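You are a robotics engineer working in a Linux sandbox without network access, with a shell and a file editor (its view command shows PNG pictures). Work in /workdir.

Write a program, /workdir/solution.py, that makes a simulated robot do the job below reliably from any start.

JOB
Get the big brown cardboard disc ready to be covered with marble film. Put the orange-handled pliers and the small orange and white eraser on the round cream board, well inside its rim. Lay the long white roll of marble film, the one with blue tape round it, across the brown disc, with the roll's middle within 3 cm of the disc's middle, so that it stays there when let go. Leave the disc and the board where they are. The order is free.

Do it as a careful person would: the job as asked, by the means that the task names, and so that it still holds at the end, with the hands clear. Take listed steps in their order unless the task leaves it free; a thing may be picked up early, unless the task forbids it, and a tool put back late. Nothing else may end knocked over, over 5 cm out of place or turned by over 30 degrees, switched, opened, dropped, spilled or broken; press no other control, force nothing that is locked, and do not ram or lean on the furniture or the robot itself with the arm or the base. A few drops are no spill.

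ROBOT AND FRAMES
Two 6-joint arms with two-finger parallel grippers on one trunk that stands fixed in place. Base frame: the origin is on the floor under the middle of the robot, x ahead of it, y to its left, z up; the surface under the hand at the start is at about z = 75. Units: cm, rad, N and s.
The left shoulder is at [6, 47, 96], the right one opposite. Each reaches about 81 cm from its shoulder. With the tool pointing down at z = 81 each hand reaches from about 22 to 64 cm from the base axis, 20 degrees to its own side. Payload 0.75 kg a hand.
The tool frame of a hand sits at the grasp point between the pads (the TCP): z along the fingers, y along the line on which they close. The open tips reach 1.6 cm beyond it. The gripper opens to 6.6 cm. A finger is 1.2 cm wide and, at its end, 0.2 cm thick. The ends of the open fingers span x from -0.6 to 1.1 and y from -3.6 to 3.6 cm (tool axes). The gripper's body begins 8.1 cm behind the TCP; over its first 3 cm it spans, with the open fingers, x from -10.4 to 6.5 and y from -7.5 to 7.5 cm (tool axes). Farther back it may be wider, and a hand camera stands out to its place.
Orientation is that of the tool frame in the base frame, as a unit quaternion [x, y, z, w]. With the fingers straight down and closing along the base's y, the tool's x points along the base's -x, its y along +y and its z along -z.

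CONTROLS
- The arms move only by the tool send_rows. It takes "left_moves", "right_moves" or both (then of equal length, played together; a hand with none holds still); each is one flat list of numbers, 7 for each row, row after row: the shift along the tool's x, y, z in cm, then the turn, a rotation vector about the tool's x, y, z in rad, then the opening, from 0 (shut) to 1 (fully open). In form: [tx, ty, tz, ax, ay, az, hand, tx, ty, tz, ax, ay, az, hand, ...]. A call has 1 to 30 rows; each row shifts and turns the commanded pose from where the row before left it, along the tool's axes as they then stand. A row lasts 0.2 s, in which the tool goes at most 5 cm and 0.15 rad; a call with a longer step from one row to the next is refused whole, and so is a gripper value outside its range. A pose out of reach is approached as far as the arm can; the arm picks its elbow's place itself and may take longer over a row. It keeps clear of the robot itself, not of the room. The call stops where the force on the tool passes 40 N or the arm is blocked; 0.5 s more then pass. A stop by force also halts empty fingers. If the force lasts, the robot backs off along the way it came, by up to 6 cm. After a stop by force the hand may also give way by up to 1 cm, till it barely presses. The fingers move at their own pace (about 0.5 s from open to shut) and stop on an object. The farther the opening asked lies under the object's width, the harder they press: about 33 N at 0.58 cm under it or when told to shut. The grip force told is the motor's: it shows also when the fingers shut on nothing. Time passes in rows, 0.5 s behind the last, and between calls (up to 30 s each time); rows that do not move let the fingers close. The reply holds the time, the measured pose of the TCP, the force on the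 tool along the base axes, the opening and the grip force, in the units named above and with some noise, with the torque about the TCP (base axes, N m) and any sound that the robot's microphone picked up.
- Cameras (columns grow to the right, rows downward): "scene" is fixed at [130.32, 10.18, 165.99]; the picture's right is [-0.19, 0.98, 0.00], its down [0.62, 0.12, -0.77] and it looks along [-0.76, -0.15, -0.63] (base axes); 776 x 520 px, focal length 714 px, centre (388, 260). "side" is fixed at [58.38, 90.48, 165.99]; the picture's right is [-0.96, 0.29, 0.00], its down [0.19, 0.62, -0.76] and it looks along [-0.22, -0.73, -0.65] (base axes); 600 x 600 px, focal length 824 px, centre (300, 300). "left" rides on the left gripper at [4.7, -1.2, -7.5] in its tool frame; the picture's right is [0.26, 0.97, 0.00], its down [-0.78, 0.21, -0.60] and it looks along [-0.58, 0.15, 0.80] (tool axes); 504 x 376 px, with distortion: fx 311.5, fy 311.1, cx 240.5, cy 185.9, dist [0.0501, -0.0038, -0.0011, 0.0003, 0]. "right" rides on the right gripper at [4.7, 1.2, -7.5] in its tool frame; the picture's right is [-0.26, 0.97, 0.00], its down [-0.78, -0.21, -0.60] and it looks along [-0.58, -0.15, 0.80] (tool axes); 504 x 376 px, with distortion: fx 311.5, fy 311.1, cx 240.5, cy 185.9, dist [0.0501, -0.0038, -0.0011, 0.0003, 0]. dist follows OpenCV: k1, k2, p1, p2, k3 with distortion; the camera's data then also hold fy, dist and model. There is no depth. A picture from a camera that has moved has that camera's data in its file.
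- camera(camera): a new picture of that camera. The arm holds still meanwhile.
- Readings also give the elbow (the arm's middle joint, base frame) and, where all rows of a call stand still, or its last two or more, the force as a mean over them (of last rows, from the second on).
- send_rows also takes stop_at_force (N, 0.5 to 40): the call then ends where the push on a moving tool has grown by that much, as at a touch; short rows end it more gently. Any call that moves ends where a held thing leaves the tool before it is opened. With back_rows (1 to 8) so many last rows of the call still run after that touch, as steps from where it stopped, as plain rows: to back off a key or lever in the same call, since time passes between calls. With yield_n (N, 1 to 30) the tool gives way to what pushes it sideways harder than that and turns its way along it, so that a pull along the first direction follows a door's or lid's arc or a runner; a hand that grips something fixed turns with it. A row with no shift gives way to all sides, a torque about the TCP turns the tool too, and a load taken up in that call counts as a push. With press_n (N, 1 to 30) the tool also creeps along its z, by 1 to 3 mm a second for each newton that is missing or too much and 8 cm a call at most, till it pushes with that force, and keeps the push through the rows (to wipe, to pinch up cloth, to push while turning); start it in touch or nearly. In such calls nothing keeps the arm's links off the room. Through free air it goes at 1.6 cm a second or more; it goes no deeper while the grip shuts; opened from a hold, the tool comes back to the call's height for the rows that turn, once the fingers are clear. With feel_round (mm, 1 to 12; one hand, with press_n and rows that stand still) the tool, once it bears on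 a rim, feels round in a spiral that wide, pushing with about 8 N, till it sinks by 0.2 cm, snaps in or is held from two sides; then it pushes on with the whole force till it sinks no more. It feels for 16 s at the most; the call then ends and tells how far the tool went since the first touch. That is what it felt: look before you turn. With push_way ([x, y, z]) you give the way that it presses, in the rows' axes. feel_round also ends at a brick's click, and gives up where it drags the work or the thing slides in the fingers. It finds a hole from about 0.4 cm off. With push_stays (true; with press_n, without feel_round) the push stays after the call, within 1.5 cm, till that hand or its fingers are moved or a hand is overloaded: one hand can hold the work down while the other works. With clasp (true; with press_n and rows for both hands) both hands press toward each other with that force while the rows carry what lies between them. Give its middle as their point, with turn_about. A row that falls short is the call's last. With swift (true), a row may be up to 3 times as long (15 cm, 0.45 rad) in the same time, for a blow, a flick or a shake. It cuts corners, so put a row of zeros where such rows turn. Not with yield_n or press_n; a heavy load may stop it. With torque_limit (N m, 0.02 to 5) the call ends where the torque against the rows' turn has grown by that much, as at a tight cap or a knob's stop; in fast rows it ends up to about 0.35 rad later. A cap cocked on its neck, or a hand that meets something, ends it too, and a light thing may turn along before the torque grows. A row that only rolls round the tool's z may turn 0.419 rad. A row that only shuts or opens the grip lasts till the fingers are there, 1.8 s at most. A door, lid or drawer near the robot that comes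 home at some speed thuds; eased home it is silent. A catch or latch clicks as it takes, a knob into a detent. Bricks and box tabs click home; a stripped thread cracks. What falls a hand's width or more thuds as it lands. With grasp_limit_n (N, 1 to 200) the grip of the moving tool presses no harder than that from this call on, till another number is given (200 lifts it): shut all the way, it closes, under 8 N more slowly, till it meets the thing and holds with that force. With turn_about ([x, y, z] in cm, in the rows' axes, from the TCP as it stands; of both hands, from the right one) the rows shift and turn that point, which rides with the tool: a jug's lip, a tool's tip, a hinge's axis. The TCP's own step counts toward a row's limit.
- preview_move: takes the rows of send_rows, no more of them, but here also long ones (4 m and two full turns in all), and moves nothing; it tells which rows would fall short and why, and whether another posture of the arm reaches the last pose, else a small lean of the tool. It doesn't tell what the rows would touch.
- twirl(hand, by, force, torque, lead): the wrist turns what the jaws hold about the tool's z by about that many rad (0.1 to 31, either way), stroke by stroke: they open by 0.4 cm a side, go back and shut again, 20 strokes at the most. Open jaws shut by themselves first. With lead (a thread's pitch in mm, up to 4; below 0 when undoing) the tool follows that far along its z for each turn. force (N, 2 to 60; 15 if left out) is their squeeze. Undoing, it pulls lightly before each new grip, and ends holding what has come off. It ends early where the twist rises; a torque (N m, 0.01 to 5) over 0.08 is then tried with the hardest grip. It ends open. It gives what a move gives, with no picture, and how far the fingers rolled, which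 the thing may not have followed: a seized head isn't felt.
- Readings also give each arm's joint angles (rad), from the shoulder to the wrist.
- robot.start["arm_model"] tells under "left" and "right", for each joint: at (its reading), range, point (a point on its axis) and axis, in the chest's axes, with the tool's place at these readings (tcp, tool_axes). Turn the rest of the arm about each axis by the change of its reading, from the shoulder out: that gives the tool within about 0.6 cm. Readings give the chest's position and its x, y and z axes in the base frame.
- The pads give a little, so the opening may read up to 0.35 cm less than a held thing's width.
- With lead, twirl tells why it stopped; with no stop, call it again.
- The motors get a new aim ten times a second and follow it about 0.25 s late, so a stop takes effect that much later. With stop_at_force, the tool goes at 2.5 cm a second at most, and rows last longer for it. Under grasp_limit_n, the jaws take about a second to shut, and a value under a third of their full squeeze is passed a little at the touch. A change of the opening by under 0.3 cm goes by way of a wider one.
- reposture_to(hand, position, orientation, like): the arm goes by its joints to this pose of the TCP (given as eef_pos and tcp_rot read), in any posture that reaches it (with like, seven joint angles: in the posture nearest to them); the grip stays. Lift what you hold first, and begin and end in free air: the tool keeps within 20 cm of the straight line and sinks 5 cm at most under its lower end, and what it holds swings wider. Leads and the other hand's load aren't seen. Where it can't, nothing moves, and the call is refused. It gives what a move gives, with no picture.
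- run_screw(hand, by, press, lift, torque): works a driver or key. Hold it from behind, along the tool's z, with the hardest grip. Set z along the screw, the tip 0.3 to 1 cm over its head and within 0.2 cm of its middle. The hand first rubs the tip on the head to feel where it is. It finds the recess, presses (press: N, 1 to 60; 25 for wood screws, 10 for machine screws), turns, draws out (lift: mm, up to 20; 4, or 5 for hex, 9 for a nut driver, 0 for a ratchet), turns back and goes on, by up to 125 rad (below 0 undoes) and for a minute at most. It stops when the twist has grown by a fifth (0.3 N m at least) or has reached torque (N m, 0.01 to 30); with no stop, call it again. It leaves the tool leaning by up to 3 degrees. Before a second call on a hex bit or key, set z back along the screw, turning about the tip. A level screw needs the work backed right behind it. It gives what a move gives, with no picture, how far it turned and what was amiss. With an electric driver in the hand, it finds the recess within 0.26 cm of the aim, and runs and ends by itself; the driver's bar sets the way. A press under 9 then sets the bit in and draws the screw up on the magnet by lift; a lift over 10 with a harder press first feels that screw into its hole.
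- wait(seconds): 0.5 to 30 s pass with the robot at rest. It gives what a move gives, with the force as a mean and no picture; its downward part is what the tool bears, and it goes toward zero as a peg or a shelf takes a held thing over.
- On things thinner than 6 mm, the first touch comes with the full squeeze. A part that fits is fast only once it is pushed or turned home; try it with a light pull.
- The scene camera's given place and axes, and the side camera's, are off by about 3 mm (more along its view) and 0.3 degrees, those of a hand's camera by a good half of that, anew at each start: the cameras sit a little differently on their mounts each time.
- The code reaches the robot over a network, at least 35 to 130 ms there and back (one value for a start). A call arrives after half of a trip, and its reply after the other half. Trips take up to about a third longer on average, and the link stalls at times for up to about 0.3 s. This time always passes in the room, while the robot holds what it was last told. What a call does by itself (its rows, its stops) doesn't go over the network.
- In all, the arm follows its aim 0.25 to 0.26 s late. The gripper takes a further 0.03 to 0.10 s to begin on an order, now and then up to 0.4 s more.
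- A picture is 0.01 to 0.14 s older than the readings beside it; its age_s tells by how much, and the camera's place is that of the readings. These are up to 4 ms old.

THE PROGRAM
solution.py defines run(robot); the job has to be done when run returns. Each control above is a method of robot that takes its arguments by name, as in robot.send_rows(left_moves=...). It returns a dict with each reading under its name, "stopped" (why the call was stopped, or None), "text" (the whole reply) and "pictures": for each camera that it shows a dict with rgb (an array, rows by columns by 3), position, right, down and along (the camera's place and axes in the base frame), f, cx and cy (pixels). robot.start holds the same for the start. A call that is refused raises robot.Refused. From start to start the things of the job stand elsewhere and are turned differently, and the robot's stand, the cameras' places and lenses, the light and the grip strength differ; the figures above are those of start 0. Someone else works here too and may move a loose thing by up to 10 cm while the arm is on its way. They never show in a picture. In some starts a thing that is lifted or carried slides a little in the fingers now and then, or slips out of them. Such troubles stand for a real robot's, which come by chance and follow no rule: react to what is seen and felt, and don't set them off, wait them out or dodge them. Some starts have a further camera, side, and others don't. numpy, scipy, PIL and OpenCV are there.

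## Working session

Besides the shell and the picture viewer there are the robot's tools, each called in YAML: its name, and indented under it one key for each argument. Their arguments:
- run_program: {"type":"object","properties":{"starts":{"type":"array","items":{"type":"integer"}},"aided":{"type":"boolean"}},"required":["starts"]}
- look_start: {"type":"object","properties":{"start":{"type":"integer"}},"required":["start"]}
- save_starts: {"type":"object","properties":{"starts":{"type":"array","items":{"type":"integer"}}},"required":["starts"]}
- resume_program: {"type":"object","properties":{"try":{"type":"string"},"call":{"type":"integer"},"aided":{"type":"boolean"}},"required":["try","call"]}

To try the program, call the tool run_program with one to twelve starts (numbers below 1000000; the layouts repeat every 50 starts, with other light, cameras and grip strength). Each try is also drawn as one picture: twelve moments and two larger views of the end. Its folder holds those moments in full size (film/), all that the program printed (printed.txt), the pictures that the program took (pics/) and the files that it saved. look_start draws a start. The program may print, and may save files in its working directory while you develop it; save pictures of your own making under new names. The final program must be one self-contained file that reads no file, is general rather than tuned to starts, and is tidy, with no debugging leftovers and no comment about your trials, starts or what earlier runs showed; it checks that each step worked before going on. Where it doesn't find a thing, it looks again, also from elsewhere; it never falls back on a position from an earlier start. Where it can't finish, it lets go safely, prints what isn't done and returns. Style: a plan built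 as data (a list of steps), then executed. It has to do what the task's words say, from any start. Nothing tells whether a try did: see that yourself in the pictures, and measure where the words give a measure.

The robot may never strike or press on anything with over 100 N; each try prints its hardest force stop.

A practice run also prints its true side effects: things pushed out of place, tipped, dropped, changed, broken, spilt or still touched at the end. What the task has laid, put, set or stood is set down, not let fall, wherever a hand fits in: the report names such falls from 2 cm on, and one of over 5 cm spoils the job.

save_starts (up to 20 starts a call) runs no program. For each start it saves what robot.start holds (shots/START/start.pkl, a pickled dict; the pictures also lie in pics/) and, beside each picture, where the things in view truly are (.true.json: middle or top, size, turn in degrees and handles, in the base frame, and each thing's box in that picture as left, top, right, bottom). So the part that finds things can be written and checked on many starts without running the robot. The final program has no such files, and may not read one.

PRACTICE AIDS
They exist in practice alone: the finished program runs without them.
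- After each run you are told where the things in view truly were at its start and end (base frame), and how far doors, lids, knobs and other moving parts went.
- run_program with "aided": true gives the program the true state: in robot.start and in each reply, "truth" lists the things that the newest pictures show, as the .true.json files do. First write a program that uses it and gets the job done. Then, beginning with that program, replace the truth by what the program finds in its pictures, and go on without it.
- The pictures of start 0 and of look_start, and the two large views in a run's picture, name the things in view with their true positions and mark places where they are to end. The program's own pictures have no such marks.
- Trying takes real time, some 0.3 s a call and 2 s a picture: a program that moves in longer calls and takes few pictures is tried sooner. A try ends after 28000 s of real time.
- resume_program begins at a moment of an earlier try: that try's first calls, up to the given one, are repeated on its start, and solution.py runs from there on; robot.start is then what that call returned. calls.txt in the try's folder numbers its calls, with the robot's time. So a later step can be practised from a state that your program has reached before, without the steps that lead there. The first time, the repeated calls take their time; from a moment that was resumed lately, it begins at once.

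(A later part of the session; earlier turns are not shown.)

run_program:
  starts: [3]

```text
start 3: the program ran to its end; ended at 125 s after 108 calls; force stops 0; side effects: none; picture: runs/006_start3/film.png
truly, at the start (base frame, cm): eraser middle [35.3, -10.5, 75.9], turned -90.0 degrees; cream board top [24.8, 17.8, 75.2], turned 93.0 degrees; pliers middle [30.1, -15.0, 76.0], turned -90.0 degrees; taped marble film roll middle [54.8, -8.2, 77.1], turned -90.0 degrees; brown cardboard disc top [31.0, -15.0, 75.3], turned -90.0 degrees; pliers handle middle [32.5, -12.9, 76.0], turned to -0.0 degrees (shut 0.0, open 22.0); cardboard disc middle [31.0, -15.0, 75.2], turned -90.0 degrees; cream board disc middle [24.8, 19.9, 75.1], turned 93.0 degrees; plain cardboard petal middle [45.4, 32.5, 75.1], turned -76.0 degrees; glue gun stand middle [49.3, -39.3, 76.6], turned to -0.0 degrees (shut 0.0, open 135.0); mirror piece middle [42.0, 40.9, 75.5], turned -1.0 degrees; mirror piece middle [44.9, 41.2, 75.5], turned 34.0 degrees; mirror piece middle [47.2, 40.9, 75.5], turned 29.0 degrees; mirror piece middle [42.3, 43.0, 75.5], turned -7.0 degrees; mirror piece middle [40.6, 45.0, 75.5], turned -44.0 degrees; mirror piece middle [44.2, 44.3, 75.5], turned 46.0 degrees
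truly, at the end (base frame, cm): eraser middle [35.4, -10.5, 75.9], turned -90.0 degrees; cream board top [24.8, 17.7, 75.2], turned 93.0 degrees; pliers middle [30.2, -14.9, 76.0], turned -91.0 degrees; taped marble film roll middle [54.8, -8.2, 77.1], turned -90.0 degrees; brown cardboard disc top [31.0, -15.0, 75.3], turned -90.0 degrees; cream board disc middle [24.8, 19.8, 75.1], turned 93.0 degrees; cardboard disc middle [31.0, -14.9, 75.2], turned -90.0 degrees; pliers handle middle [32.7, -12.9, 76.0], turned to -0.0 degrees (shut 0.0, open 22.0)
truly, parts that move: pliers handle turns from 0 (shut) to 22 (open) degrees: -0 at the start, -0 to -0 on the way, -0 at the end; glue gun stand turns from 0 (shut) to 135 (open) degrees: -0 at the start, -0 to -0 on the way, -0 at the end; glue gun switch slides from 0 (shut) to 9 (open) mm: -0 at the start, -0 to -0 on the way, -0 at the end; glue gun trigger turns from 0 (shut) to 16 (open) degrees: -0 at the start, -0 to -0 on the way, -0 at the end
fix [-0.05 -0.19  0.01]
4 [ 0.21  0.13 -0.12]
2 [-0.07 -0.    0.07]
1.2 [0.11 0.28 0.06]
[[ 1.    0.8   0.6   0.4   0.2   0.   -0.2  -0.4  -0.6 ]
 [ 0.25  0.28  0.31  0.26  0.25  0.24  0.25  0.27  0.28]
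 [ 0.47  0.5   0.49  0.47  0.45  0.42  0.42  0.44  0.45]
 [ 0.18  0.17  0.22  0.17  0.15  0.12  0.24  0.43  0.61]
 [ 6.8   5.4   6.    5.9   6.5   6.3   9.1  14.7  19.7 ]]
 up [-0.06 -0.04  0.21] -10.2
 up [-0.02  0.04  0.31] -7.3
 up [ 0.1  -0.04  0.25] -7.3
lag [0.15 0.89 0.34 0.2  0.18 0.3 ]
fix [ 0.08  0.01 -0.04]
4 [-0.11  0.03 -0.03]
2 [-0.05 -0.11 -0.02]
1.2 [ 0.11 -0.06  0.4 ]
[[ 1.  ]
 [ 0.15]
 [ 0.06]
 [ 0.57]
 [16.8 ]]
 up [-0.08 -0.05  0.12] -9.1
 up [0.14 0.04 0.36] -7.2
 up [0.11 0.07 0.37] -6.3
lag [0.12 0.99 0.36 0.22 0.22 0.3 ]
fix [-0.08 -0.04 -0.03]
4 [0.03 0.12 0.3 ]
2 [ 0.05 -0.04  0.31]
1.2 [-0.1   0.22  0.11]
[[1.   0.8  0.6  0.4 ]
 [0.07 0.08 0.08 0.08]
 [0.26 0.26 0.22 0.2 ]
 [0.29 0.36 0.43 0.59]
 [4.7  4.5  5.4  3.9 ]]
 up [ 0.06 -0.32  0.11] 3.0
 up [-0.04  0.01  0.17] -7.0
 up [-0.04  0.03  0.19] -7.3
lag [0.14 1.11 0.3  0.14 0.15 0.18]
fix [-0.01  0.03 -0.03]
4 [ 0.07 -0.02  0.03]
2 [-0.12 -0.   -0.07]
1.2 [ 0.04  0.02 -0.  ]
[[ 1.    0.8   0.6   0.4   0.2   0.   -0.2  -0.4  -0.6  -0.8 ]
 [ 0.06  0.02  0.03  0.05  0.03  0.04  0.05  0.07  0.08  0.1 ]
 [ 0.05  0.11  0.09  0.07  0.06  0.09  0.08  0.05  0.03  0.01]
 [ 0.01 -0.02 -0.02 -0.04  0.01 -0.02 -0.02  0.13  0.3   0.49]
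 [ 6.9   7.7   6.    7.4   6.1   6.7   6.6  11.8  16.3  22.  ]]
 up [ 0.08 -0.06  0.21] -10.4
 up [ 0.12 -0.01  0.45] -10.0
 up [-0.07 -0.02  0.28] 6.8
lag [0.06 1.09 0.42 0.09 0.35 0.12]
fix [-0.02 -0.02 -0.06]
4 [ 0.08 -0.07  0.62]
2 [-0.03  0.08  0.01]
1.2 [ 0.13 -0.03  0.02]
[[ 1.    0.8   0.6 ]
 [ 0.15  0.18  0.21]
 [-0.06 -0.14 -0.19]
 [ 0.21  0.39  0.58]
 [ 7.2   9.1   8.7 ]]
 up [-0.11  0.2   0.01] -9.9
 up [ 0.04 -0.01  0.44] -9.2
 up [ 0.18 -0.02  0.34] 5.7
lag [0.06 1.33 0.31 0.22 0.19 0.3 ]
the right arm was stopped: stopped in row 2 (right hand): the force on the tool changed by as much as was asked; the commanded pose now lies on the row's line, as far along as the tool got
time: 125.4
left_eef_pos: [8.1, 22.26, 104.54]
left_tcp_rot: [0.655, 0.755, -0.03, -0.011]
left_ft_force: [-1.3, -0.9, 0.2]
left_ft_torque: [0.1, -0.11, 0.03]
left_finger_gap: 5.0
left_grasp_force: 0.
[  7.94 -21.98 104.76] [  7.81 -22.41 104.75]
```

```bash
cd /workdir; cat $(ls -d runs/* | tail -1)/printed.txt | head -60
```

```text
fix [-0.05 -0.19  0.01]
4 [ 0.21  0.13 -0.12]
2 [-0.07 -0.    0.07]
1.2 [0.11 0.28 0.06]
[[ 1.    0.8   0.6   0.4   0.2   0.   -0.2  -0.4  -0.6 ]
 [ 0.25  0.28  0.31  0.26  0.25  0.24  0.25  0.27  0.28]
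 [ 0.47  0.5   0.49  0.47  0.45  0.42  0.42  0.44  0.45]
 [ 0.18  0.17  0.22  0.17  0.15  0.12  0.24  0.43  0.61]
 [ 6.8   5.4   6.    5.9   6.5   6.3   9.1  14.7  19.7 ]]
 up [-0.06 -0.04  0.21] -10.2
 up [-0.02  0.04  0.31] -7.3
 up [ 0.1  -0.04  0.25] -7.3
lag [0.15 0.89 0.34 0.2  0.18 0.3 ]
fix [ 0.08  0.01 -0.04]
4 [-0.11  0.03 -0.03]
2 [-0.05 -0.11 -0.02]
1.2 [ 0.11 -0.06  0.4 ]
[[ 1.  ]
 [ 0.15]
 [ 0.06]
 [ 0.57]
 [16.8 ]]
 up [-0.08 -0.05  0.12] -9.1
 up [0.14 0.04 0.36] -7.2
 up [0.11 0.07 0.37] -6.3
lag [0.12 0.99 0.36 0.22 0.22 0.3 ]
fix [-0.08 -0.04 -0.03]
4 [0.03 0.12 0.3 ]
2 [ 0.05 -0.04  0.31]
1.2 [-0.1   0.22  0.11]
[[1.   0.8  0.6  0.4 ]
 [0.07 0.08 0.08 0.08]
 [0.26 0.26 0.22 0.2 ]
 [0.29 0.36 0.43 0.59]
 [4.7  4.5  5.4  3.9 ]]
 up [ 0.06 -0.32  0.11] 3.0
 up [-0.04  0.01  0.17] -7.0
 up [-0.04  0.03  0.19] -7.3
lag [0.14 1.11 0.3  0.14 0.15 0.18]
fix [-0.01  0.03 -0.03]
4 [ 0.07 -0.02  0.03]
2 [-0.12 -0.   -0.07]
1.2 [ 0.04  0.02 -0.  ]
[[ 1.    0.8   0.6   0.4   0.2   0.   -0.2  -0.4  -0.6  -0.8 ]
 [ 0.06  0.02  0.03  0.05  0.03  0.04  0.05  0.07  0.08  0.1 ]
 [ 0.05  0.11  0.09  0.07  0.06  0.09  0.08  0.05  0.03  0.01]
 [ 0.01 -0.02 -0.02 -0.04  0.01 -0.02 -0.02  0.13  0.3   0.49]
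 [ 6.9   7.7   6.    7.4   6.1   6.7   6.6  11.8  16.3  22.  ]]
 up [ 0.08 -0.06  0.21] -10.4
 up [ 0.12 -0.01  0.45] -10.0
 up [-0.07 -0.02  0.28] 6.8
lag [0.06 1.09 0.42 0.09 0.35 0.12]
fix [-0.02 -0.02 -0.06]
4 [ 0.08 -0.07  0.62]
2 [-0.03  0.08  0.01]
1.2 [ 0.13 -0.03  0.02]
[[ 1.    0.8   0.6 ]
 [ 0.15  0.18  0.21]
 [-0.06 -0.14 -0.19]
 [ 0.21  0.39  0.58]
```

```bash
cd /workdir && ls && cat src/a_vision.py
```

```text
an1.py
an2.py
an3.py
an4.py
common.py
pics
reg0.py
runs
shots
solution.py
src
start0
t_dbg.py
t_roll.py
t_vis.py
tab.py
"""Clear the brown cardboard disc and lay the roll of marble film across it.

All places are measured in the frame of the fixed scene camera.  The arms' readings are off
by some degrees, so a hand finds its true pose by matching the table's marble veins in its own
picture with those in the scene picture.  Units: cm, rad, N.
"""
from dataclasses import dataclass

import cv2
import numpy as np
from scipy.optimize import least_squares, minimize
from scipy.spatial.transform import Rotation

TABLE_Z = 75.0
TABLE_AREA = (8.0, 95.0, -62.0, 62.0)      # x from, x to, y from, y to
UP = np.array([0.0, 0.0, 1.0])


# ---------------------------------------------------------------- geometry

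def heading(yaw):
    return np.array([np.cos(yaw), np.sin(yaw)])


def bearing(vector):
    return float(np.arctan2(vector[1], vector[0]))


def wrap(angle, period=2 * np.pi):
    return (angle + period / 2) % period - period / 2


def ramp(value, zero, one):
    return np.clip((value - zero) / (one - zero), 0.0, 1.0)


def blur(image, sigma):
    return cv2.GaussianBlur(image, (0, 0), sigma)


def square(centre, half):
    return centre[0] - half, centre[0] + half, centre[1] - half, centre[1] + half


@dataclass
class Spot:
    """Where a thing lies on the table."""
    xy: np.ndarray
    yaw: float = 0.0
    match: float = 1.0

    def to_table(self, points):
        c, s = heading(self.yaw)
        return self.xy + np.asarray(points, float) @ np.array([[c, s], [-s, c]])

    def __str__(self):
        return f"({self.xy[0]:.1f}, {self.xy[1]:.1f}) at {np.degrees(self.yaw):.0f} deg"


# ---------------------------------------------------------------- pictures

class View:
    """A picture together with the pose of its camera."""

    def __init__(self, picture, hidden=None):
        self.lens = picture
        self.position = np.array(picture["position"], float)
        self.axes = np.column_stack([picture[k] for k in ("right", "down", "along")])
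        self.rgb = self._white_balanced(np.asarray(picture["rgb"], np.float32))
        self.black = self.rgb.max(axis=2) < 0.35
        self.clear = np.ones(self.black.shape, np.float32)
        self.clear[:2] = self.clear[-2:] = self.clear[:, :2] = self.clear[:, -2:] = 0
        if hidden is not None:
            self.clear[cv2.dilate((hidden & self.black).astype(np.uint8), np.ones((7, 7))) > 0] = 0

    @staticmethod
    def _white_balanced(rgb):
        """Scale the colours so that the marble, the grey thing with veins, reads about 1."""
        grey = rgb.mean(axis=2)
        greyish = (rgb.min(axis=2) > 0.72 * rgb.max(axis=2)) & (rgb.max(axis=2) < 250)
        greyish &= grey > 0.55 * np.percentile(grey, 90)
        fine = np.log(blur(grey, 1.0) + 5) - np.log(blur(grey, 3.0) + 5)
        marble = greyish & (blur(np.minimum(np.abs(fine), 0.05), 5.0) > 0.012)
        pixels = rgb[marble] if marble.sum() > 500 else rgb[grey >= np.median(grey)]
        tint = np.median((pixels + 1) / (pixels[:, 1:2] + 1), axis=0)
        return (rgb / (np.clip(tint, 0.85, 1.15) * np.percentile(pixels[:, 1], 70))).astype(np.float32)

    def top(self, area, step, z):
        """The plane at height z seen from above (rows along x), and which cells are in sight."""
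        x, y = np.meshgrid(np.arange(area[0], area[1], step), np.arange(area[2], area[3], step),
                           indexing="ij")
        rays = (np.dstack([x, y, np.full_like(x, z)]) - self.position) @ self.axes
        ahead = rays[..., 2] > 0.6 * np.linalg.norm(rays, axis=2)
        depth = np.where(ahead, rays[..., 2], 1e3)
        u, v = rays[..., 0] / depth, rays[..., 1] / depth
        k1, k2, p1, p2, k3 = self.lens.get("dist", np.zeros(5))
        r = u * u + v * v
        gain = 1 + r * (k1 + r * (k2 + r * k3))
        u, v = (u * gain + 2 * p1 * u * v + p2 * (r + 2 * u * u),
                v * gain + 2 * p2 * u * v + p1 * (r + 2 * v * v))
        col = (self.lens["cx"] - 0.5 + self.lens["f"] * u).astype(np.float32)
        row = (self.lens["cy"] - 0.5 + self.lens.get("fy", self.lens["f"]) * v).astype(np.float32)
        seen = ahead & (cv2.remap(self.clear, col, row, cv2.INTER_NEAREST) > 0)
        return cv2.remap(self.rgb, col, row, cv2.INTER_LINEAR), seen


def colour_map(rgb, colour, step):
    """How surely (0 to 1) each cell of a top view has the named colour."""
    if colour == "cream":
        rgb = blur(rgb, 0.3 / step)
    r, g, b = np.moveaxis(rgb + 0.02, 2, 0)
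    bright = np.maximum(np.maximum(r, g), b)
    warmth = (r - b) / bright
    hue = (g - b) / np.maximum(r - b, 0.01)
    if colour == "black":
        return np.maximum(ramp(bright, 0.26, 0.18),
                          ramp(bright, 0.55, 0.42) * ramp(np.abs(warmth), 0.32, 0.24))
    lit = ramp(bright, 0.18, 0.26)
    if colour == "red":
        return lit * ramp(warmth, 0.22, 0.34) * ramp(hue, 0.3, 0.24)
    if colour == "orange":
        return lit * ramp(warmth, 0.17, 0.26) * ramp(hue, 0.22, 0.28) * ramp(hue, 0.5, 0.44)
    if colour == "brown":
        return lit * ramp(warmth, 0.17, 0.27) * ramp(hue, 0.42, 0.48) * ramp(hue, 0.8, 0.7)
    if colour == "blue":
        return lit * ramp(-warmth, 0.22, 0.42) * ramp((g - r) / bright, 0.36, 0.28)
    grey = ramp(bright, 0.35, 0.5) * ramp(np.abs(warmth), 0.22, 0.14)
    if colour == "cream":
        return grey * ramp(np.log(g / b) - 0.7 * np.log(r / g), 0.012, 0.036)
    return grey


# ---------------------------------------------------------------- camera pose from the marble

VEIN_STEP = 0.2


def veins(view):
    """The table's pattern from above, freed of light and shade, and where it is in sight."""
    rgb, seen = view.top(TABLE_AREA, VEIN_STEP, TABLE_Z)
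    grey = rgb.mean(axis=2)
    seen &= (grey > 0.38) & (rgb.min(axis=2) > 0.7 * rgb.max(axis=2))
    seen = cv2.erode(seen.astype(np.float32), np.ones((5, 5)))

    def mean(image, radius):
        return blur(image * seen, radius / VEIN_STEP) / (blur(seen, radius / VEIN_STEP) + 1e-6)

    shade = np.log(grey + 0.03)
    detail = (mean(shade, 0.15) - mean(shade, 0.8)) * seen
    return (detail / np.sqrt(mean(detail ** 2, 1.5) + 0.015 ** 2)).astype(np.float32), seen


def vein_pairs(view, pattern, search, size):
    """Table points as the view places them, and the same points as the pattern places them."""
    own, seen = veins(view)
    reach, half = int(search / VEIN_STEP), int(size / VEIN_STEP)
    padded = np.pad(pattern, reach)
    pairs = []
    for i in range(half, own.shape[0] - half, 9):
        for j in range(half, own.shape[1] - half, 9):
            cells = np.s_[i - half:i + half + 1, j - half:j + half + 1]
            if not seen[i, j] or seen[cells].mean() < 0.7 or own[cells].std() < 0.5:
                continue
            window = padded[i - half:i + half + 1 + 2 * reach, j - half:j + half + 1 + 2 * reach]
            score = cv2.matchTemplate(window, own[cells], cv2.TM_CCORR) / np.sum(own[cells] ** 2)
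            a, b = np.unravel_index(score.argmax(), score.shape)
            if score[a, b] < 0.3 or min(a, b) == 0 or max(a, b) == 2 * reach:
                continue
            peak = [0.5 * (s[0] - s[2]) / (s[0] - 2 * s[1] + s[2] - 1e-9)
                    for s in (score[a - 1:a + 2, b], score[a, b - 1:b + 2])]
            pairs.append([[i, j], [i + a + peak[0] - reach, j + b + peak[1] - reach]])
    pairs = np.reshape(pairs, (-1, 2, 2)) * VEIN_STEP + TABLE_AREA[::2]
    return pairs[:, 0], pairs[:, 1]


def register(view, pattern, pivot, doubt_turn, doubt_shift):
    """Correct the view's pose so that its veins fall on the pattern.

    Returns the correction as a turn about the pivot and a shift, or None without a sure match.
    """
    axes, position = view.axes, view.position
    doubt = np.repeat([doubt_turn, doubt_shift], 3)

    def corrected(change):
        turn = Rotation.from_rotvec(change[:3]).as_matrix()
        return turn @ axes, pivot + turn @ (position - pivot) + change[3:]

    def misfit(change, rays, points, slack):
        turned, eye = corrected(change)
        ways = rays @ turned.T
        hits = eye[:2] + ways[:, :2] * (TABLE_Z - eye[2]) / ways[:, 2:]
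        return np.concatenate([((hits - points) / slack).ravel(), change / doubt])

    change = np.zeros(6)
    for search, size, slack in ((8.0, 3.5, 0.6), (2.0, 2.5, 0.3), (0.8, 2.0, 0.2)):
        own, true = vein_pairs(view, pattern, search, size)
        agree = cv2.findHomography(own, true, cv2.RANSAC, slack)[1] if len(own) >= 15 else None
        if agree is None or agree.sum() < max(15, 0.25 * len(own)):
            view.axes, view.position = axes, position
            return None
        agree = agree.ravel() > 0
        rays = (np.insert(own[agree], 2, TABLE_Z, axis=1) - view.position) @ view.axes
        change = least_squares(misfit, change, args=(rays, true[agree], slack), loss="soft_l1").x
        view.axes, view.position = corrected(change)
    return Rotation.from_rotvec(change[:3]), change[3:]


# ---------------------------------------------------------------- the things and their looks

def bar(start, end, half_width):
    return np.array([(start, -half_width), (end, -half_width), (end, half_width), (start, half_width)])


def circle(radius):
    return radius * heading(np.linspace(0, 2 * np.pi, 60, endpoint=False)).T


def both_sides(points):
    return [np.array(points), np.array(points) * (1, -1)]


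def prism(colour, outlines, bottom, top):
    """A solid as a stack of slices: (height over the table, colour, outline)."""
    return [(z, colour, outline) for z in np.linspace(bottom, top, 1 + int((top - bottom) / 0.25))
            for outline in outlines]


def tube(colour, start, end, radius):
    return [(radius * (1 - np.cos(a)), colour, bar(start, end, radius * np.sin(a)))
            for a in np.linspace(0.2, np.pi - 0.2, 15)]


@dataclass(eq=False)
class Thing:
    name: str
    slices: list            # what it looks like
    colours: dict           # the colours it is known by, with their weights
    outline: np.ndarray     # what it covers on the table, long axis first
    period: float           # the turn after which it looks the same (0: round)
    step: float             # cell size for the fine fit

    @property
    def radius(self):
        return np.linalg.norm(self.outline, axis=1).max()

    @property
    def height(self):
        return max(z for z, _, _ in self.slices)


ROLL_RADIUS = 2.1
DISC = Thing("brown disc", prism("brown", [circle(14.4)], 0.3, 0.3), {"brown": 1},
             circle(14.4), 0, 0.2)
BOARD = Thing("cream board", prism("cream", [circle(15.5)], 0.2, 0.2), {"cream": 1},
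              circle(15.5), 0, 0.2)
PLIERS = Thing(
    "pliers",
    prism("black", both_sides([(-9.0, 0), (-9.0, 0.25), (-7.5, 0.7), (-5.3, 1.1), (-4.2, 1.2),
                               (-1.9, 2.05), (-0.9, 2.1), (-0.9, 0)]), 0.75, 1.25)
    + prism("red", both_sides([(-0.8, 0.35), (-1.0, 1.5), (-0.8, 2.6), (-0.4, 2.95), (-0.1, 2.6),
                               (0.5, 2.6), (5.0, 2.9), (8.2, 2.7), (9.2, 2.2), (8.9, 1.6),
                               (5.8, 1.4), (1.9, 0.55)]), 0.45, 1.55)
    + prism("black", both_sides([(0.4, 2.65), (0.55, 1.8), (0.9, 1.55), (1.8, 1.55), (2.3, 2.05),
                                 (6.5, 2.2), (8.2, 2.45), (8.3, 2.75), (5.0, 2.95)]), 0.45, 1.55),
    {"red": 1, "black": 0.5},
    np.array([(-9.1, -0.4), (-0.5, -3), (9.2, -3), (9.2, 3), (-0.5, 3), (-9.1, 0.4)]), 2 * np.pi, 0.08)
ERASER = Thing(
    "eraser",
    prism("white", [bar(-3.1, -0.85, 1.1), bar(2.9, 3.1, 1.1)], 0.3, 1.5)
    + prism("orange", [bar(-0.85, 2.9, 1.1)], 0.3, 1.5),
    {"orange": 1, "white": 0.3}, bar(-3.1, 3.1, 1.1), 2 * np.pi, 0.06)
ROLL = Thing(
    "film roll",
    tube("white", -22.5, -18.0, ROLL_RADIUS) + tube("blue", -18.0, -16.0, ROLL_RADIUS)
    + tube("white", -16.0, 16.0, ROLL_RADIUS)
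    + tube("blue", 16.0, 18.0, ROLL_RADIUS) + tube("white", 18.0, 22.5, ROLL_RADIUS),
    {"blue": 1}, bar(-22.5, 22.5, ROLL_RADIUS), np.pi, 0.12)


class Canvas:
    """One view's top picture of an area, for comparison with drawings of one thing."""

    def __init__(self, view, thing, area, step, lift=0.0):
        self.thing, self.area, self.step = thing, area, step
        self.slices = sorted(thing.slices, key=lambda s: s[0])
        self.eye = view.position - (TABLE_Z + lift) * UP
        self.level = 0.6 * thing.height
        rgb, seen = view.top(area, step, TABLE_Z + lift + self.level)
        self.maps = {c: (colour_map(rgb, c, step) * seen).astype(np.float32) for c in thing.colours}
        if "black" not in thing.colours:
            seen = seen * (1 - colour_map(rgb, "black", step))
        self.seen = seen.astype(np.float32)

    def draw(self, spot, corner, shape):
        """The thing at a spot as this camera would see it: one layer for each of its colours."""
        colours = list(self.thing.colours)
        image = np.zeros((*shape, len(colours)), np.uint8)
        for z, colour, outline in self.slices:
            scale = (self.eye[2] - self.level) / (self.eye[2] - z)
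            points = self.eye[:2] + (spot.to_table(outline) - self.eye[:2]) * scale
            cells = np.round((points - corner)[:, ::-1] * 16 / self.step).astype(np.int32)
            cv2.fillPoly(image, [cells], [255 * (colour == c) for c in colours], shift=4)
        return {c: image[..., k].astype(np.float32) / 255 for k, c in enumerate(colours)}

    def halo(self, layers):
        """The strip round a drawing, where the thing's colours should have ended."""
        body = np.minimum(sum(layers.values()), 1)
        width = 2 * int(np.clip(0.15 * self.thing.radius, 0.8, 1.5) / self.step) + 1
        return cv2.dilate(body, cv2.getStructuringElement(cv2.MORPH_ELLIPSE, (width, width))) - body

    def search(self):
        """The spot in the whole area that looks most like the thing."""
        half = int((self.thing.radius + 4) / self.step)
        middle = np.reshape(self.area, (2, 2)).mean(axis=1)
        turn = min(0.2, 1.2 / self.thing.radius)
        best, best_score = None, -np.inf
        for yaw in np.arange(0, self.thing.period or turn, turn):
            layers = self.draw(Spot(middle, yaw), middle - half * self.step, (2 * half + 1,) * 2)
            halo, score = self.halo(layers), 0
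            for colour, weight in self.thing.colours.items():
                kernel = layers[colour] / layers[colour].sum() - halo / halo.sum()
                score = score + weight * cv2.filter2D(self.maps[colour], -1, kernel,
                                                      borderType=cv2.BORDER_CONSTANT)
            if score.max() > best_score:
                cell = np.unravel_index(score.argmax(), score.shape)
                best = Spot(np.multiply(cell, self.step) + self.area[::2], yaw)
                best_score = score.max()
        return best

    def agreement(self, spot):
        """Area where drawing and picture agree in colour, less the area where they differ."""
        layers = self.draw(spot, self.area[::2], self.seen.shape)
        return self.step ** 2 * sum(weight * float(np.sum(layers[c] * (2 * self.maps[c] - self.seen)))
                                    for c, weight in self.thing.colours.items())

    def judge(self, spot):
        """The share of the thing's main colour that is in sight, and how well that part matches."""
        layers = self.draw(spot, self.area[::2], self.seen.shape)
        colour = next(iter(self.thing.colours))
        body, halo = layers[colour], self.halo(layers)
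        inside = np.sum(body * self.maps[colour]) / (np.sum(body * self.seen) + 1e-6)
        outside = np.sum(halo * self.maps[colour]) / (np.sum(halo * self.seen) + 1e-6)
        return np.sum(body * self.seen) / (body.sum() + 1e-6), inside - outside


MIN_MATCH = 0.5


def refine(thing, views, spot, lift=0.0, min_share=0.6):
    """Fit the thing near a spot to the views; None if it does not show there."""
    canvases = [Canvas(v, thing, square(spot.xy, thing.radius + 5), thing.step, lift) for v in views]

    def moved(change):
        return Spot(spot.xy + change[:2], spot.yaw + change[2] / thing.radius)

    fit = minimize(lambda change: -sum(c.agreement(moved(change)) for c in canvases), np.zeros(3),
                   method="Nelder-Mead",
                   options={"initial_simplex": np.vstack([np.zeros(3), 0.5 * np.eye(3)]) - 0.12,
                            "xatol": 0.02, "fatol": 0.02, "maxfev": 150})
    found = moved(fit.x)
    shares, matches = np.transpose([c.judge(found) for c in canvases])
    found.match = float(shares @ matches / (shares.sum() + 1e-6))
    return found if shares.sum() >= min_share and found.match >= MIN_MATCH else None


def locate(thing, views, area=TABLE_AREA, lift=0.0):
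    """Search each view for the thing and keep the find that fits them all best."""
    guesses = [Canvas(v, thing, area, 0.25, lift).search() for v in views]
    finds = [spot for spot in (refine(thing, views, guess, lift) for guess in guesses) if spot]
    return max(finds, key=lambda spot: spot.match, default=None)
```

```bash
cd /workdir && cat src/b_arm.py && cat src/x_exp1.py && cat src/x_exp2.py
```

```text
# ---------------------------------------------------------------- the arms

class StepFailed(Exception):
    """A step did not work; the executor makes the hands safe, looks again and retries."""


FULL_GAP = 6.6
TIP = 1.6                                  # the fingertips reach this far beyond the TCP
TRAVEL_Z = TABLE_Z + 26.0
DOWN = Rotation.from_quat([0, 1, 0, 0])
WRIST_TO_TOOL = Rotation.from_matrix([[0, 0, 1], [0, 1, 0], [-1, 0, 0]])
FRICTION_LAG = np.radians([0.1, 0.95, 0.5, 0.15, 0.25, 0.2])   # how far a moving joint trails its aim


def tool_turn(facing, lean=0.0, bank=0.0):
    """Fingers down with the camera facing a heading, leant that way and banked to its left."""
    return Rotation.from_euler("ZXY", [facing, bank, -lean]) * DOWN


class Arm:
    """One arm.  Poses are true ones in the scene's frame unless they are called readings."""

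    def __init__(self, robot, name):
        self.robot, self.name, self.reply = robot, name, robot.start
        model = robot.start["arm_model"][name]
        points = np.array(model["point"])
        upper = points[3] - points[1]
        self.shoulder = points[1] + robot.start["chest position"]
        self.upper, self.fore = np.linalg.norm(upper), np.linalg.norm(points[5] - points[3])
        self.hand = np.linalg.norm(model["tcp"] - points[5])
        self.lowest_rise = np.arcsin(upper[2] / self.upper) + model["at"][1] - model["range"][1][1]
        self.error_turn, self.error_shift = Rotation.identity(), np.zeros(3)
        self.aim = self.reading()
        self.posture = self.joints(*self.aim)
        self.way, self.sag, self.lag = np.zeros(6), np.zeros(6), FRICTION_LAG
        self.opening = 1.0
        self.fingers = View(robot.start["pictures"][name]).black

    def reading(self):
        return (np.array(self.reply[self.name + "_eef_pos"], float),
                Rotation.from_quat(self.reply[self.name + "_tcp_rot"]))

    def pose(self):
        position, turn = self.reading()
        return position + self.error_shift, self.error_turn * turn

    def gap(self):
        return self.reply[self.name + "_finger_gap"]

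    def joints(self, position, turn):
        """Swing, rise of the upper arm, bend of the elbow and the three wrist angles."""
        wrist = position - self.hand * turn.apply(UP) - self.shoulder
        span = np.clip(np.linalg.norm(wrist), 5.0, self.upper + self.fore - 1e-3)
        rise = (np.arctan2(wrist[2], np.hypot(*wrist[:2]))
                + np.arccos((self.upper ** 2 + span ** 2 - self.fore ** 2) / (2 * self.upper * span)))
        bend = np.arccos((span ** 2 - self.upper ** 2 - self.fore ** 2) / (2 * self.upper * self.fore))
        forearm = Rotation.from_euler("ZY", [bearing(wrist), bend - rise])
        return np.array([bearing(wrist), rise, bend,
                         *(forearm.inv() * turn * WRIST_TO_TOOL.inv()).as_euler("XYX")])

    def place_of(self, joints):
        swing, rise, bend = joints[:3]
        upper = Rotation.from_euler("ZY", [swing, -rise])
        forearm = Rotation.from_euler("ZY", [swing, bend - rise])
        turn = forearm * Rotation.from_euler("XYX", joints[3:]) * WRIST_TO_TOOL
        return (self.shoulder + upper.apply([self.upper, 0, 0]) + forearm.apply([self.fore, 0, 0])
                + self.hand * turn.apply(UP)), turn

    def as_read(self, position, turn):
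        return np.asarray(position, float) - self.error_shift, self.error_turn.inv() * turn

    def send(self, rows, **options):
        for first in range(0, len(rows), 30):
            flat = [float(value) for row in rows[first:first + 30] for value in row]
            self.reply = self.robot.send_rows(**{self.name + "_moves": flat}, **options)
            if self.reply["stopped"]:
                self.aim = self.reading()
                self.way, self.sag = np.zeros(6), np.zeros(6)
                raise StepFailed(f"the {self.name} arm was stopped: {self.reply['stopped']}")

    def follow(self, path, touching=False):
        """Run through joint postures, one a row, with each joint's aim ahead by its friction lag."""
        rows, old_way = [], self.way
        mark = self.posture if touching else self.joints(*self.reading())
        for joints in path:
            moved = np.abs(joints - mark) > 0.0015
            self.way = np.where(moved, np.sign(joints - mark), self.way)
            mark = np.where(moved, joints, mark)
            position, turn = self.place_of(joints + self.sag + self.way * self.lag)
            shift, spin = position - self.aim[0], (self.aim[1].inv() * turn).as_rotvec()
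            parts = 1 + int(max(np.linalg.norm(shift) / 4.8, np.linalg.norm(spin) / 0.145))
            for part in range(parts):
                axes = self.aim[1] * Rotation.from_rotvec(spin * part / parts)
                rows.append([*axes.inv().apply(shift / parts), *(spin / parts), self.opening])
            self.aim, self.posture = (position, turn), joints
        self.send(rows)
        if not touching:
            miss = wrap(self.posture - self.joints(*self.reading()))
            lead = self.sag + self.way * self.lag + miss
            self.lag = np.clip(self.lag + 0.3 * miss * self.way * (self.way * old_way < 0),
                               0.6 * FRICTION_LAG, 1.5 * FRICTION_LAG)
            self.sag = np.clip(lead - self.way * self.lag, -0.07, 0.07)

    def move(self, position, turn, speed=1.5, touching=False):
        """A straight move, at so many cm a row."""
        start, start_turn = self.place_of(self.posture) if touching else self.reading()
        end, end_turn = self.as_read(position, turn)
        spin = (start_turn.inv() * end_turn).as_rotvec()
        count = 1 + int(max(np.linalg.norm(end - start), 25 * np.linalg.norm(spin)) / speed)
        self.follow([self.joints(start + (end - start) * s, start_turn * Rotation.from_rotvec(spin * s))
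                     for s in np.arange(1, count + 1) / count], touching)

    def settle(self, position, turn, speed=1.5, tolerance=0.15):
        """Move, and correct what is left till the hand is there."""
        for _ in range(3):
            self.move(position, turn, speed)
            here, here_turn = self.pose()
            if (np.linalg.norm(here - position) < tolerance
                    and (here_turn.inv() * turn).magnitude() < tolerance / 10):
                break

    def swing_to(self, position, turn):
        """A move by the joints, for free air."""
        start, end = self.joints(*self.reading()), self.joints(*self.as_read(position, turn))
        count = 1 + int(np.max(np.abs(end - start) / [0.07, 0.1, 0.1, 0.1, 0.1, 0.11]))
        self.follow([start + (end - start) * s for s in np.arange(1, count + 1) / count])

    def set_gap(self, gap, rows=1):
        """Open or shut the fingers, evenly over so many rows."""
        start, self.opening = self.gap() / FULL_GAP, float(np.clip(gap / FULL_GAP, 0, 1))
        self.send([[0] * 6 + [np.clip(v, 0, 1)] for v in np.linspace(start, self.opening, rows + 1)[1:]])

    def look(self, pattern, fresh=True):
        """A picture from the hand's camera; with a pattern, it also renews the hand's true pose."""
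        view = View(self.robot.camera(camera=self.name)["pictures"][self.name], self.fingers)
        tcp = self.reading()[0]
        view.axes = self.error_turn.as_matrix() @ view.axes
        view.position = tcp + self.error_turn.apply(view.position - tcp) + self.error_shift
        fix = register(view, pattern, tcp + self.error_shift, *((0.05, 0.8) if fresh else (0.006, 0.12)))
        if fix:
            self.error_turn, self.error_shift = fix[0] * self.error_turn, self.error_shift + fix[1]
        return view, fix

    def park(self):
        """Rise, then tuck the hand away over the robot's own base, out of the cameras' sight."""
        inward = -np.sign(self.shoulder[1]) * np.radians(85)
        position, turn = self.pose()
        spot = np.append(self.shoulder[:2] + 25 * heading(inward), TRAVEL_Z + 3)
        if np.linalg.norm(position - spot) < 4:
            return
        self.swing_to(spot, tool_turn(inward))

np.set_printoptions(suppress=True,precision=2,linewidth=200)
def run(robot):
    L,Rr=Arm(robot,'left'),Arm(robot,'right')
    L.park(); Rr.park()
    def scene(): return View(robot.camera(camera='scene')['pictures']['scene'])
    sc=scene(); pat=veins(sc)[0]
    W={t:locate(t,[sc]) for t in (DISC,BOARD,PLIERS,ERASER,ROLL)}
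    for t in W: print(t.name,W[t])
    def rep(a,tag,p,R):
        q,Q=a.pose(); print(tag,'err',q-p,np.degrees((Q*R.inv()).as_rotvec()),'F',a.reply[a.name+'_ft_force'],a.reply[a.name+'_ft_torque'],'gap',a.gap())
    def look(a,fresh):
        v,fix=a.look(pat,fresh); print('  fix',fix and (np.degrees(fix[0].as_rotvec()),fix[1])); return v
    def grasp(a,th,along,z,lean=0,bank=0,gap=6.6,face=0):
        def pose(): return np.append(W[th].to_table([along,0]),z),tool_turn(W[th].yaw+face,lean,bank)
        p,R=pose()
        a.set_gap(6.6)
        a.settle(p+10*UP,R,2.5); look(a,True); a.settle(p+10*UP,R); rep(a,'hover',p+10*UP,R); v=look(a,True)
        f=refine(th,[v],W[th],min_share=0.3); print('  seen',f,f and f.match,'was',W[th])
        if f and th is not ROLL: W[th]=f
        p,R=pose(); a.move(p+4*UP,R,1); rep(a,'low',p+4*UP,R); v=look(a,False)
        f=refine(th,[v],W[th],min_share=0.3); print('  seen',f,f and f.match)
        if f and th is not ROLL: W[th]=f
        a.set_gap(gap)
        p,R=pose(); a.move(p+2*UP,R,0.5); rep(a,'2',p+2*UP,R)
        a.move(p+.7*UP,R,0.4); rep(a,'.7',p+.7*UP,R)
        a.move(p,R,0.25,True); rep(a,'0',p,R)
        robot.camera(camera=a.name)
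        a.set_gap(0,6); a.set_gap(0); rep(a,'shut',p,R)
        robot.camera(camera=a.name)
        a.move(p+1.5*UP,R,0.5); rep(a,'lift',p+1.5*UP,R)
        robot.camera(camera=a.name); scene(); robot.camera(camera='side')
        return p,R
    def drop(a,p,R,gap):
        a.move(p+.7*UP,R,0.4); rep(a,'.7',p+.7*UP,R)
        a.move(p,R,0.25,True); rep(a,'0',p,R)
        a.set_gap(gap,8); rep(a,'open',p,R)
        a.move(p+5*UP,R,0.7); rep(a,'up',p+5*UP,R); a.move(p+10*UP,R,2)
    a=Rr
    a.swing_to([33,-20,100],tool_turn(1.2))
    p,R=grasp(a,PLIERS,-1.9,75.3+TIP)
    p=p+[-3,22,0]; a.move(p+1.5*UP,R,1.5); rep(a,'carried',p+1.5*UP,R); robot.camera(camera=a.name); scene(); robot.camera(camera='side')
    drop(a,p,R,6)
    p,R=grasp(a,ERASER,0.3,75.3+TIP+.1,gap=5)
    p=p+[-4,20,0]; a.move(p+1.5*UP,R,1.5); rep(a,'carried',p+1.5*UP,R)
    drop(a,p,R,4)
    for along,lean in ((-10,0),(-5,0.1),(0,0.3)):
        W[ROLL].yaw=wrap(W[ROLL].yaw-np.pi/2,np.pi)+np.pi/2
        p,R=grasp(a,ROLL,along,77.3,lean)
        a.move(p+3.5*UP,R,0.5); rep(a,'lift',p+3.5*UP,R); scene(); robot.camera(camera='side')
        drop(a,p,R,6.6)
        a.move(p+[-10,-5,22],R,3); a.park(); sc=scene(); f=locate(ROLL,[sc]); print('roll now',f,'was',W[ROLL]); W[ROLL]=f
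        a.swing_to([45,-20,100],tool_turn(1.2))
    a.park(); sc=scene()
    for t in W: print(t.name,locate(t,[sc]))

np.set_printoptions(suppress=True,precision=2,linewidth=250)
def run(robot):
    L,Rr=Arm(robot,'left'),Arm(robot,'right')
    L.park(); Rr.park()
    sc=View(robot.camera(camera='scene')['pictures']['scene']); pat=veins(sc)[0]
    W={t:locate(t,[sc]) for t in (DISC,BOARD)}
    for a,xy,z0,face,lean in ((Rr,W[DISC].xy+[-6,-6],75.3,1.57,0),(Rr,W[DISC].xy+[-6,6],75.3,1.57,.44),(Rr,W[BOARD].xy+[0,-6],75.2,1.2,.44),(L,W[BOARD].xy,75.2,1.2,0),(L,W[DISC].xy+[-5,9],75.3,-1.3,.44)):
        R=tool_turn(face,lean); p=np.append(xy,z0+1.6*np.cos(lean)+.6*np.sin(lean))
        a.set_gap(6.6); a.swing_to(p+10*UP,R); a.look(pat); a.settle(p+10*UP,R); v,fix=a.look(pat); print('fix',fix and fix[1])
        a.set_gap(5)
        for h in (4,2,1.2): a.move(p+h*UP,R,0.7); print(h,a.pose()[0]-p-h*UP)
        out=[]
        for h in np.arange(1.0,-.9,-.2):
            a.move(p+h*UP,R,touching=True); e=a.pose()[0]-p-h*UP; out.append([h,*e,a.reply[a.name+'_ft_force'][2]])
            if e[2]>0.55: break
        print(np.array(out).T)
        q=a.pose()[0]
        for k in range(3):
            a.move(q+0.3*UP,R); print(' up',a.pose()[0]-q,a.reply[a.name+'_ft_force'][2])
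        a.move(p+10*UP,R); print('lag',np.degrees(a.lag)); a.park()
    a=Rr; p,R=a.pose()
    try: a.send([[0,0,.5,0,0,0,1]]*10,stop_at_force=0.5)
    except StepFailed as e: print(e); print(a.reply['text'][:200])
    print(p,a.pose()[0])
```

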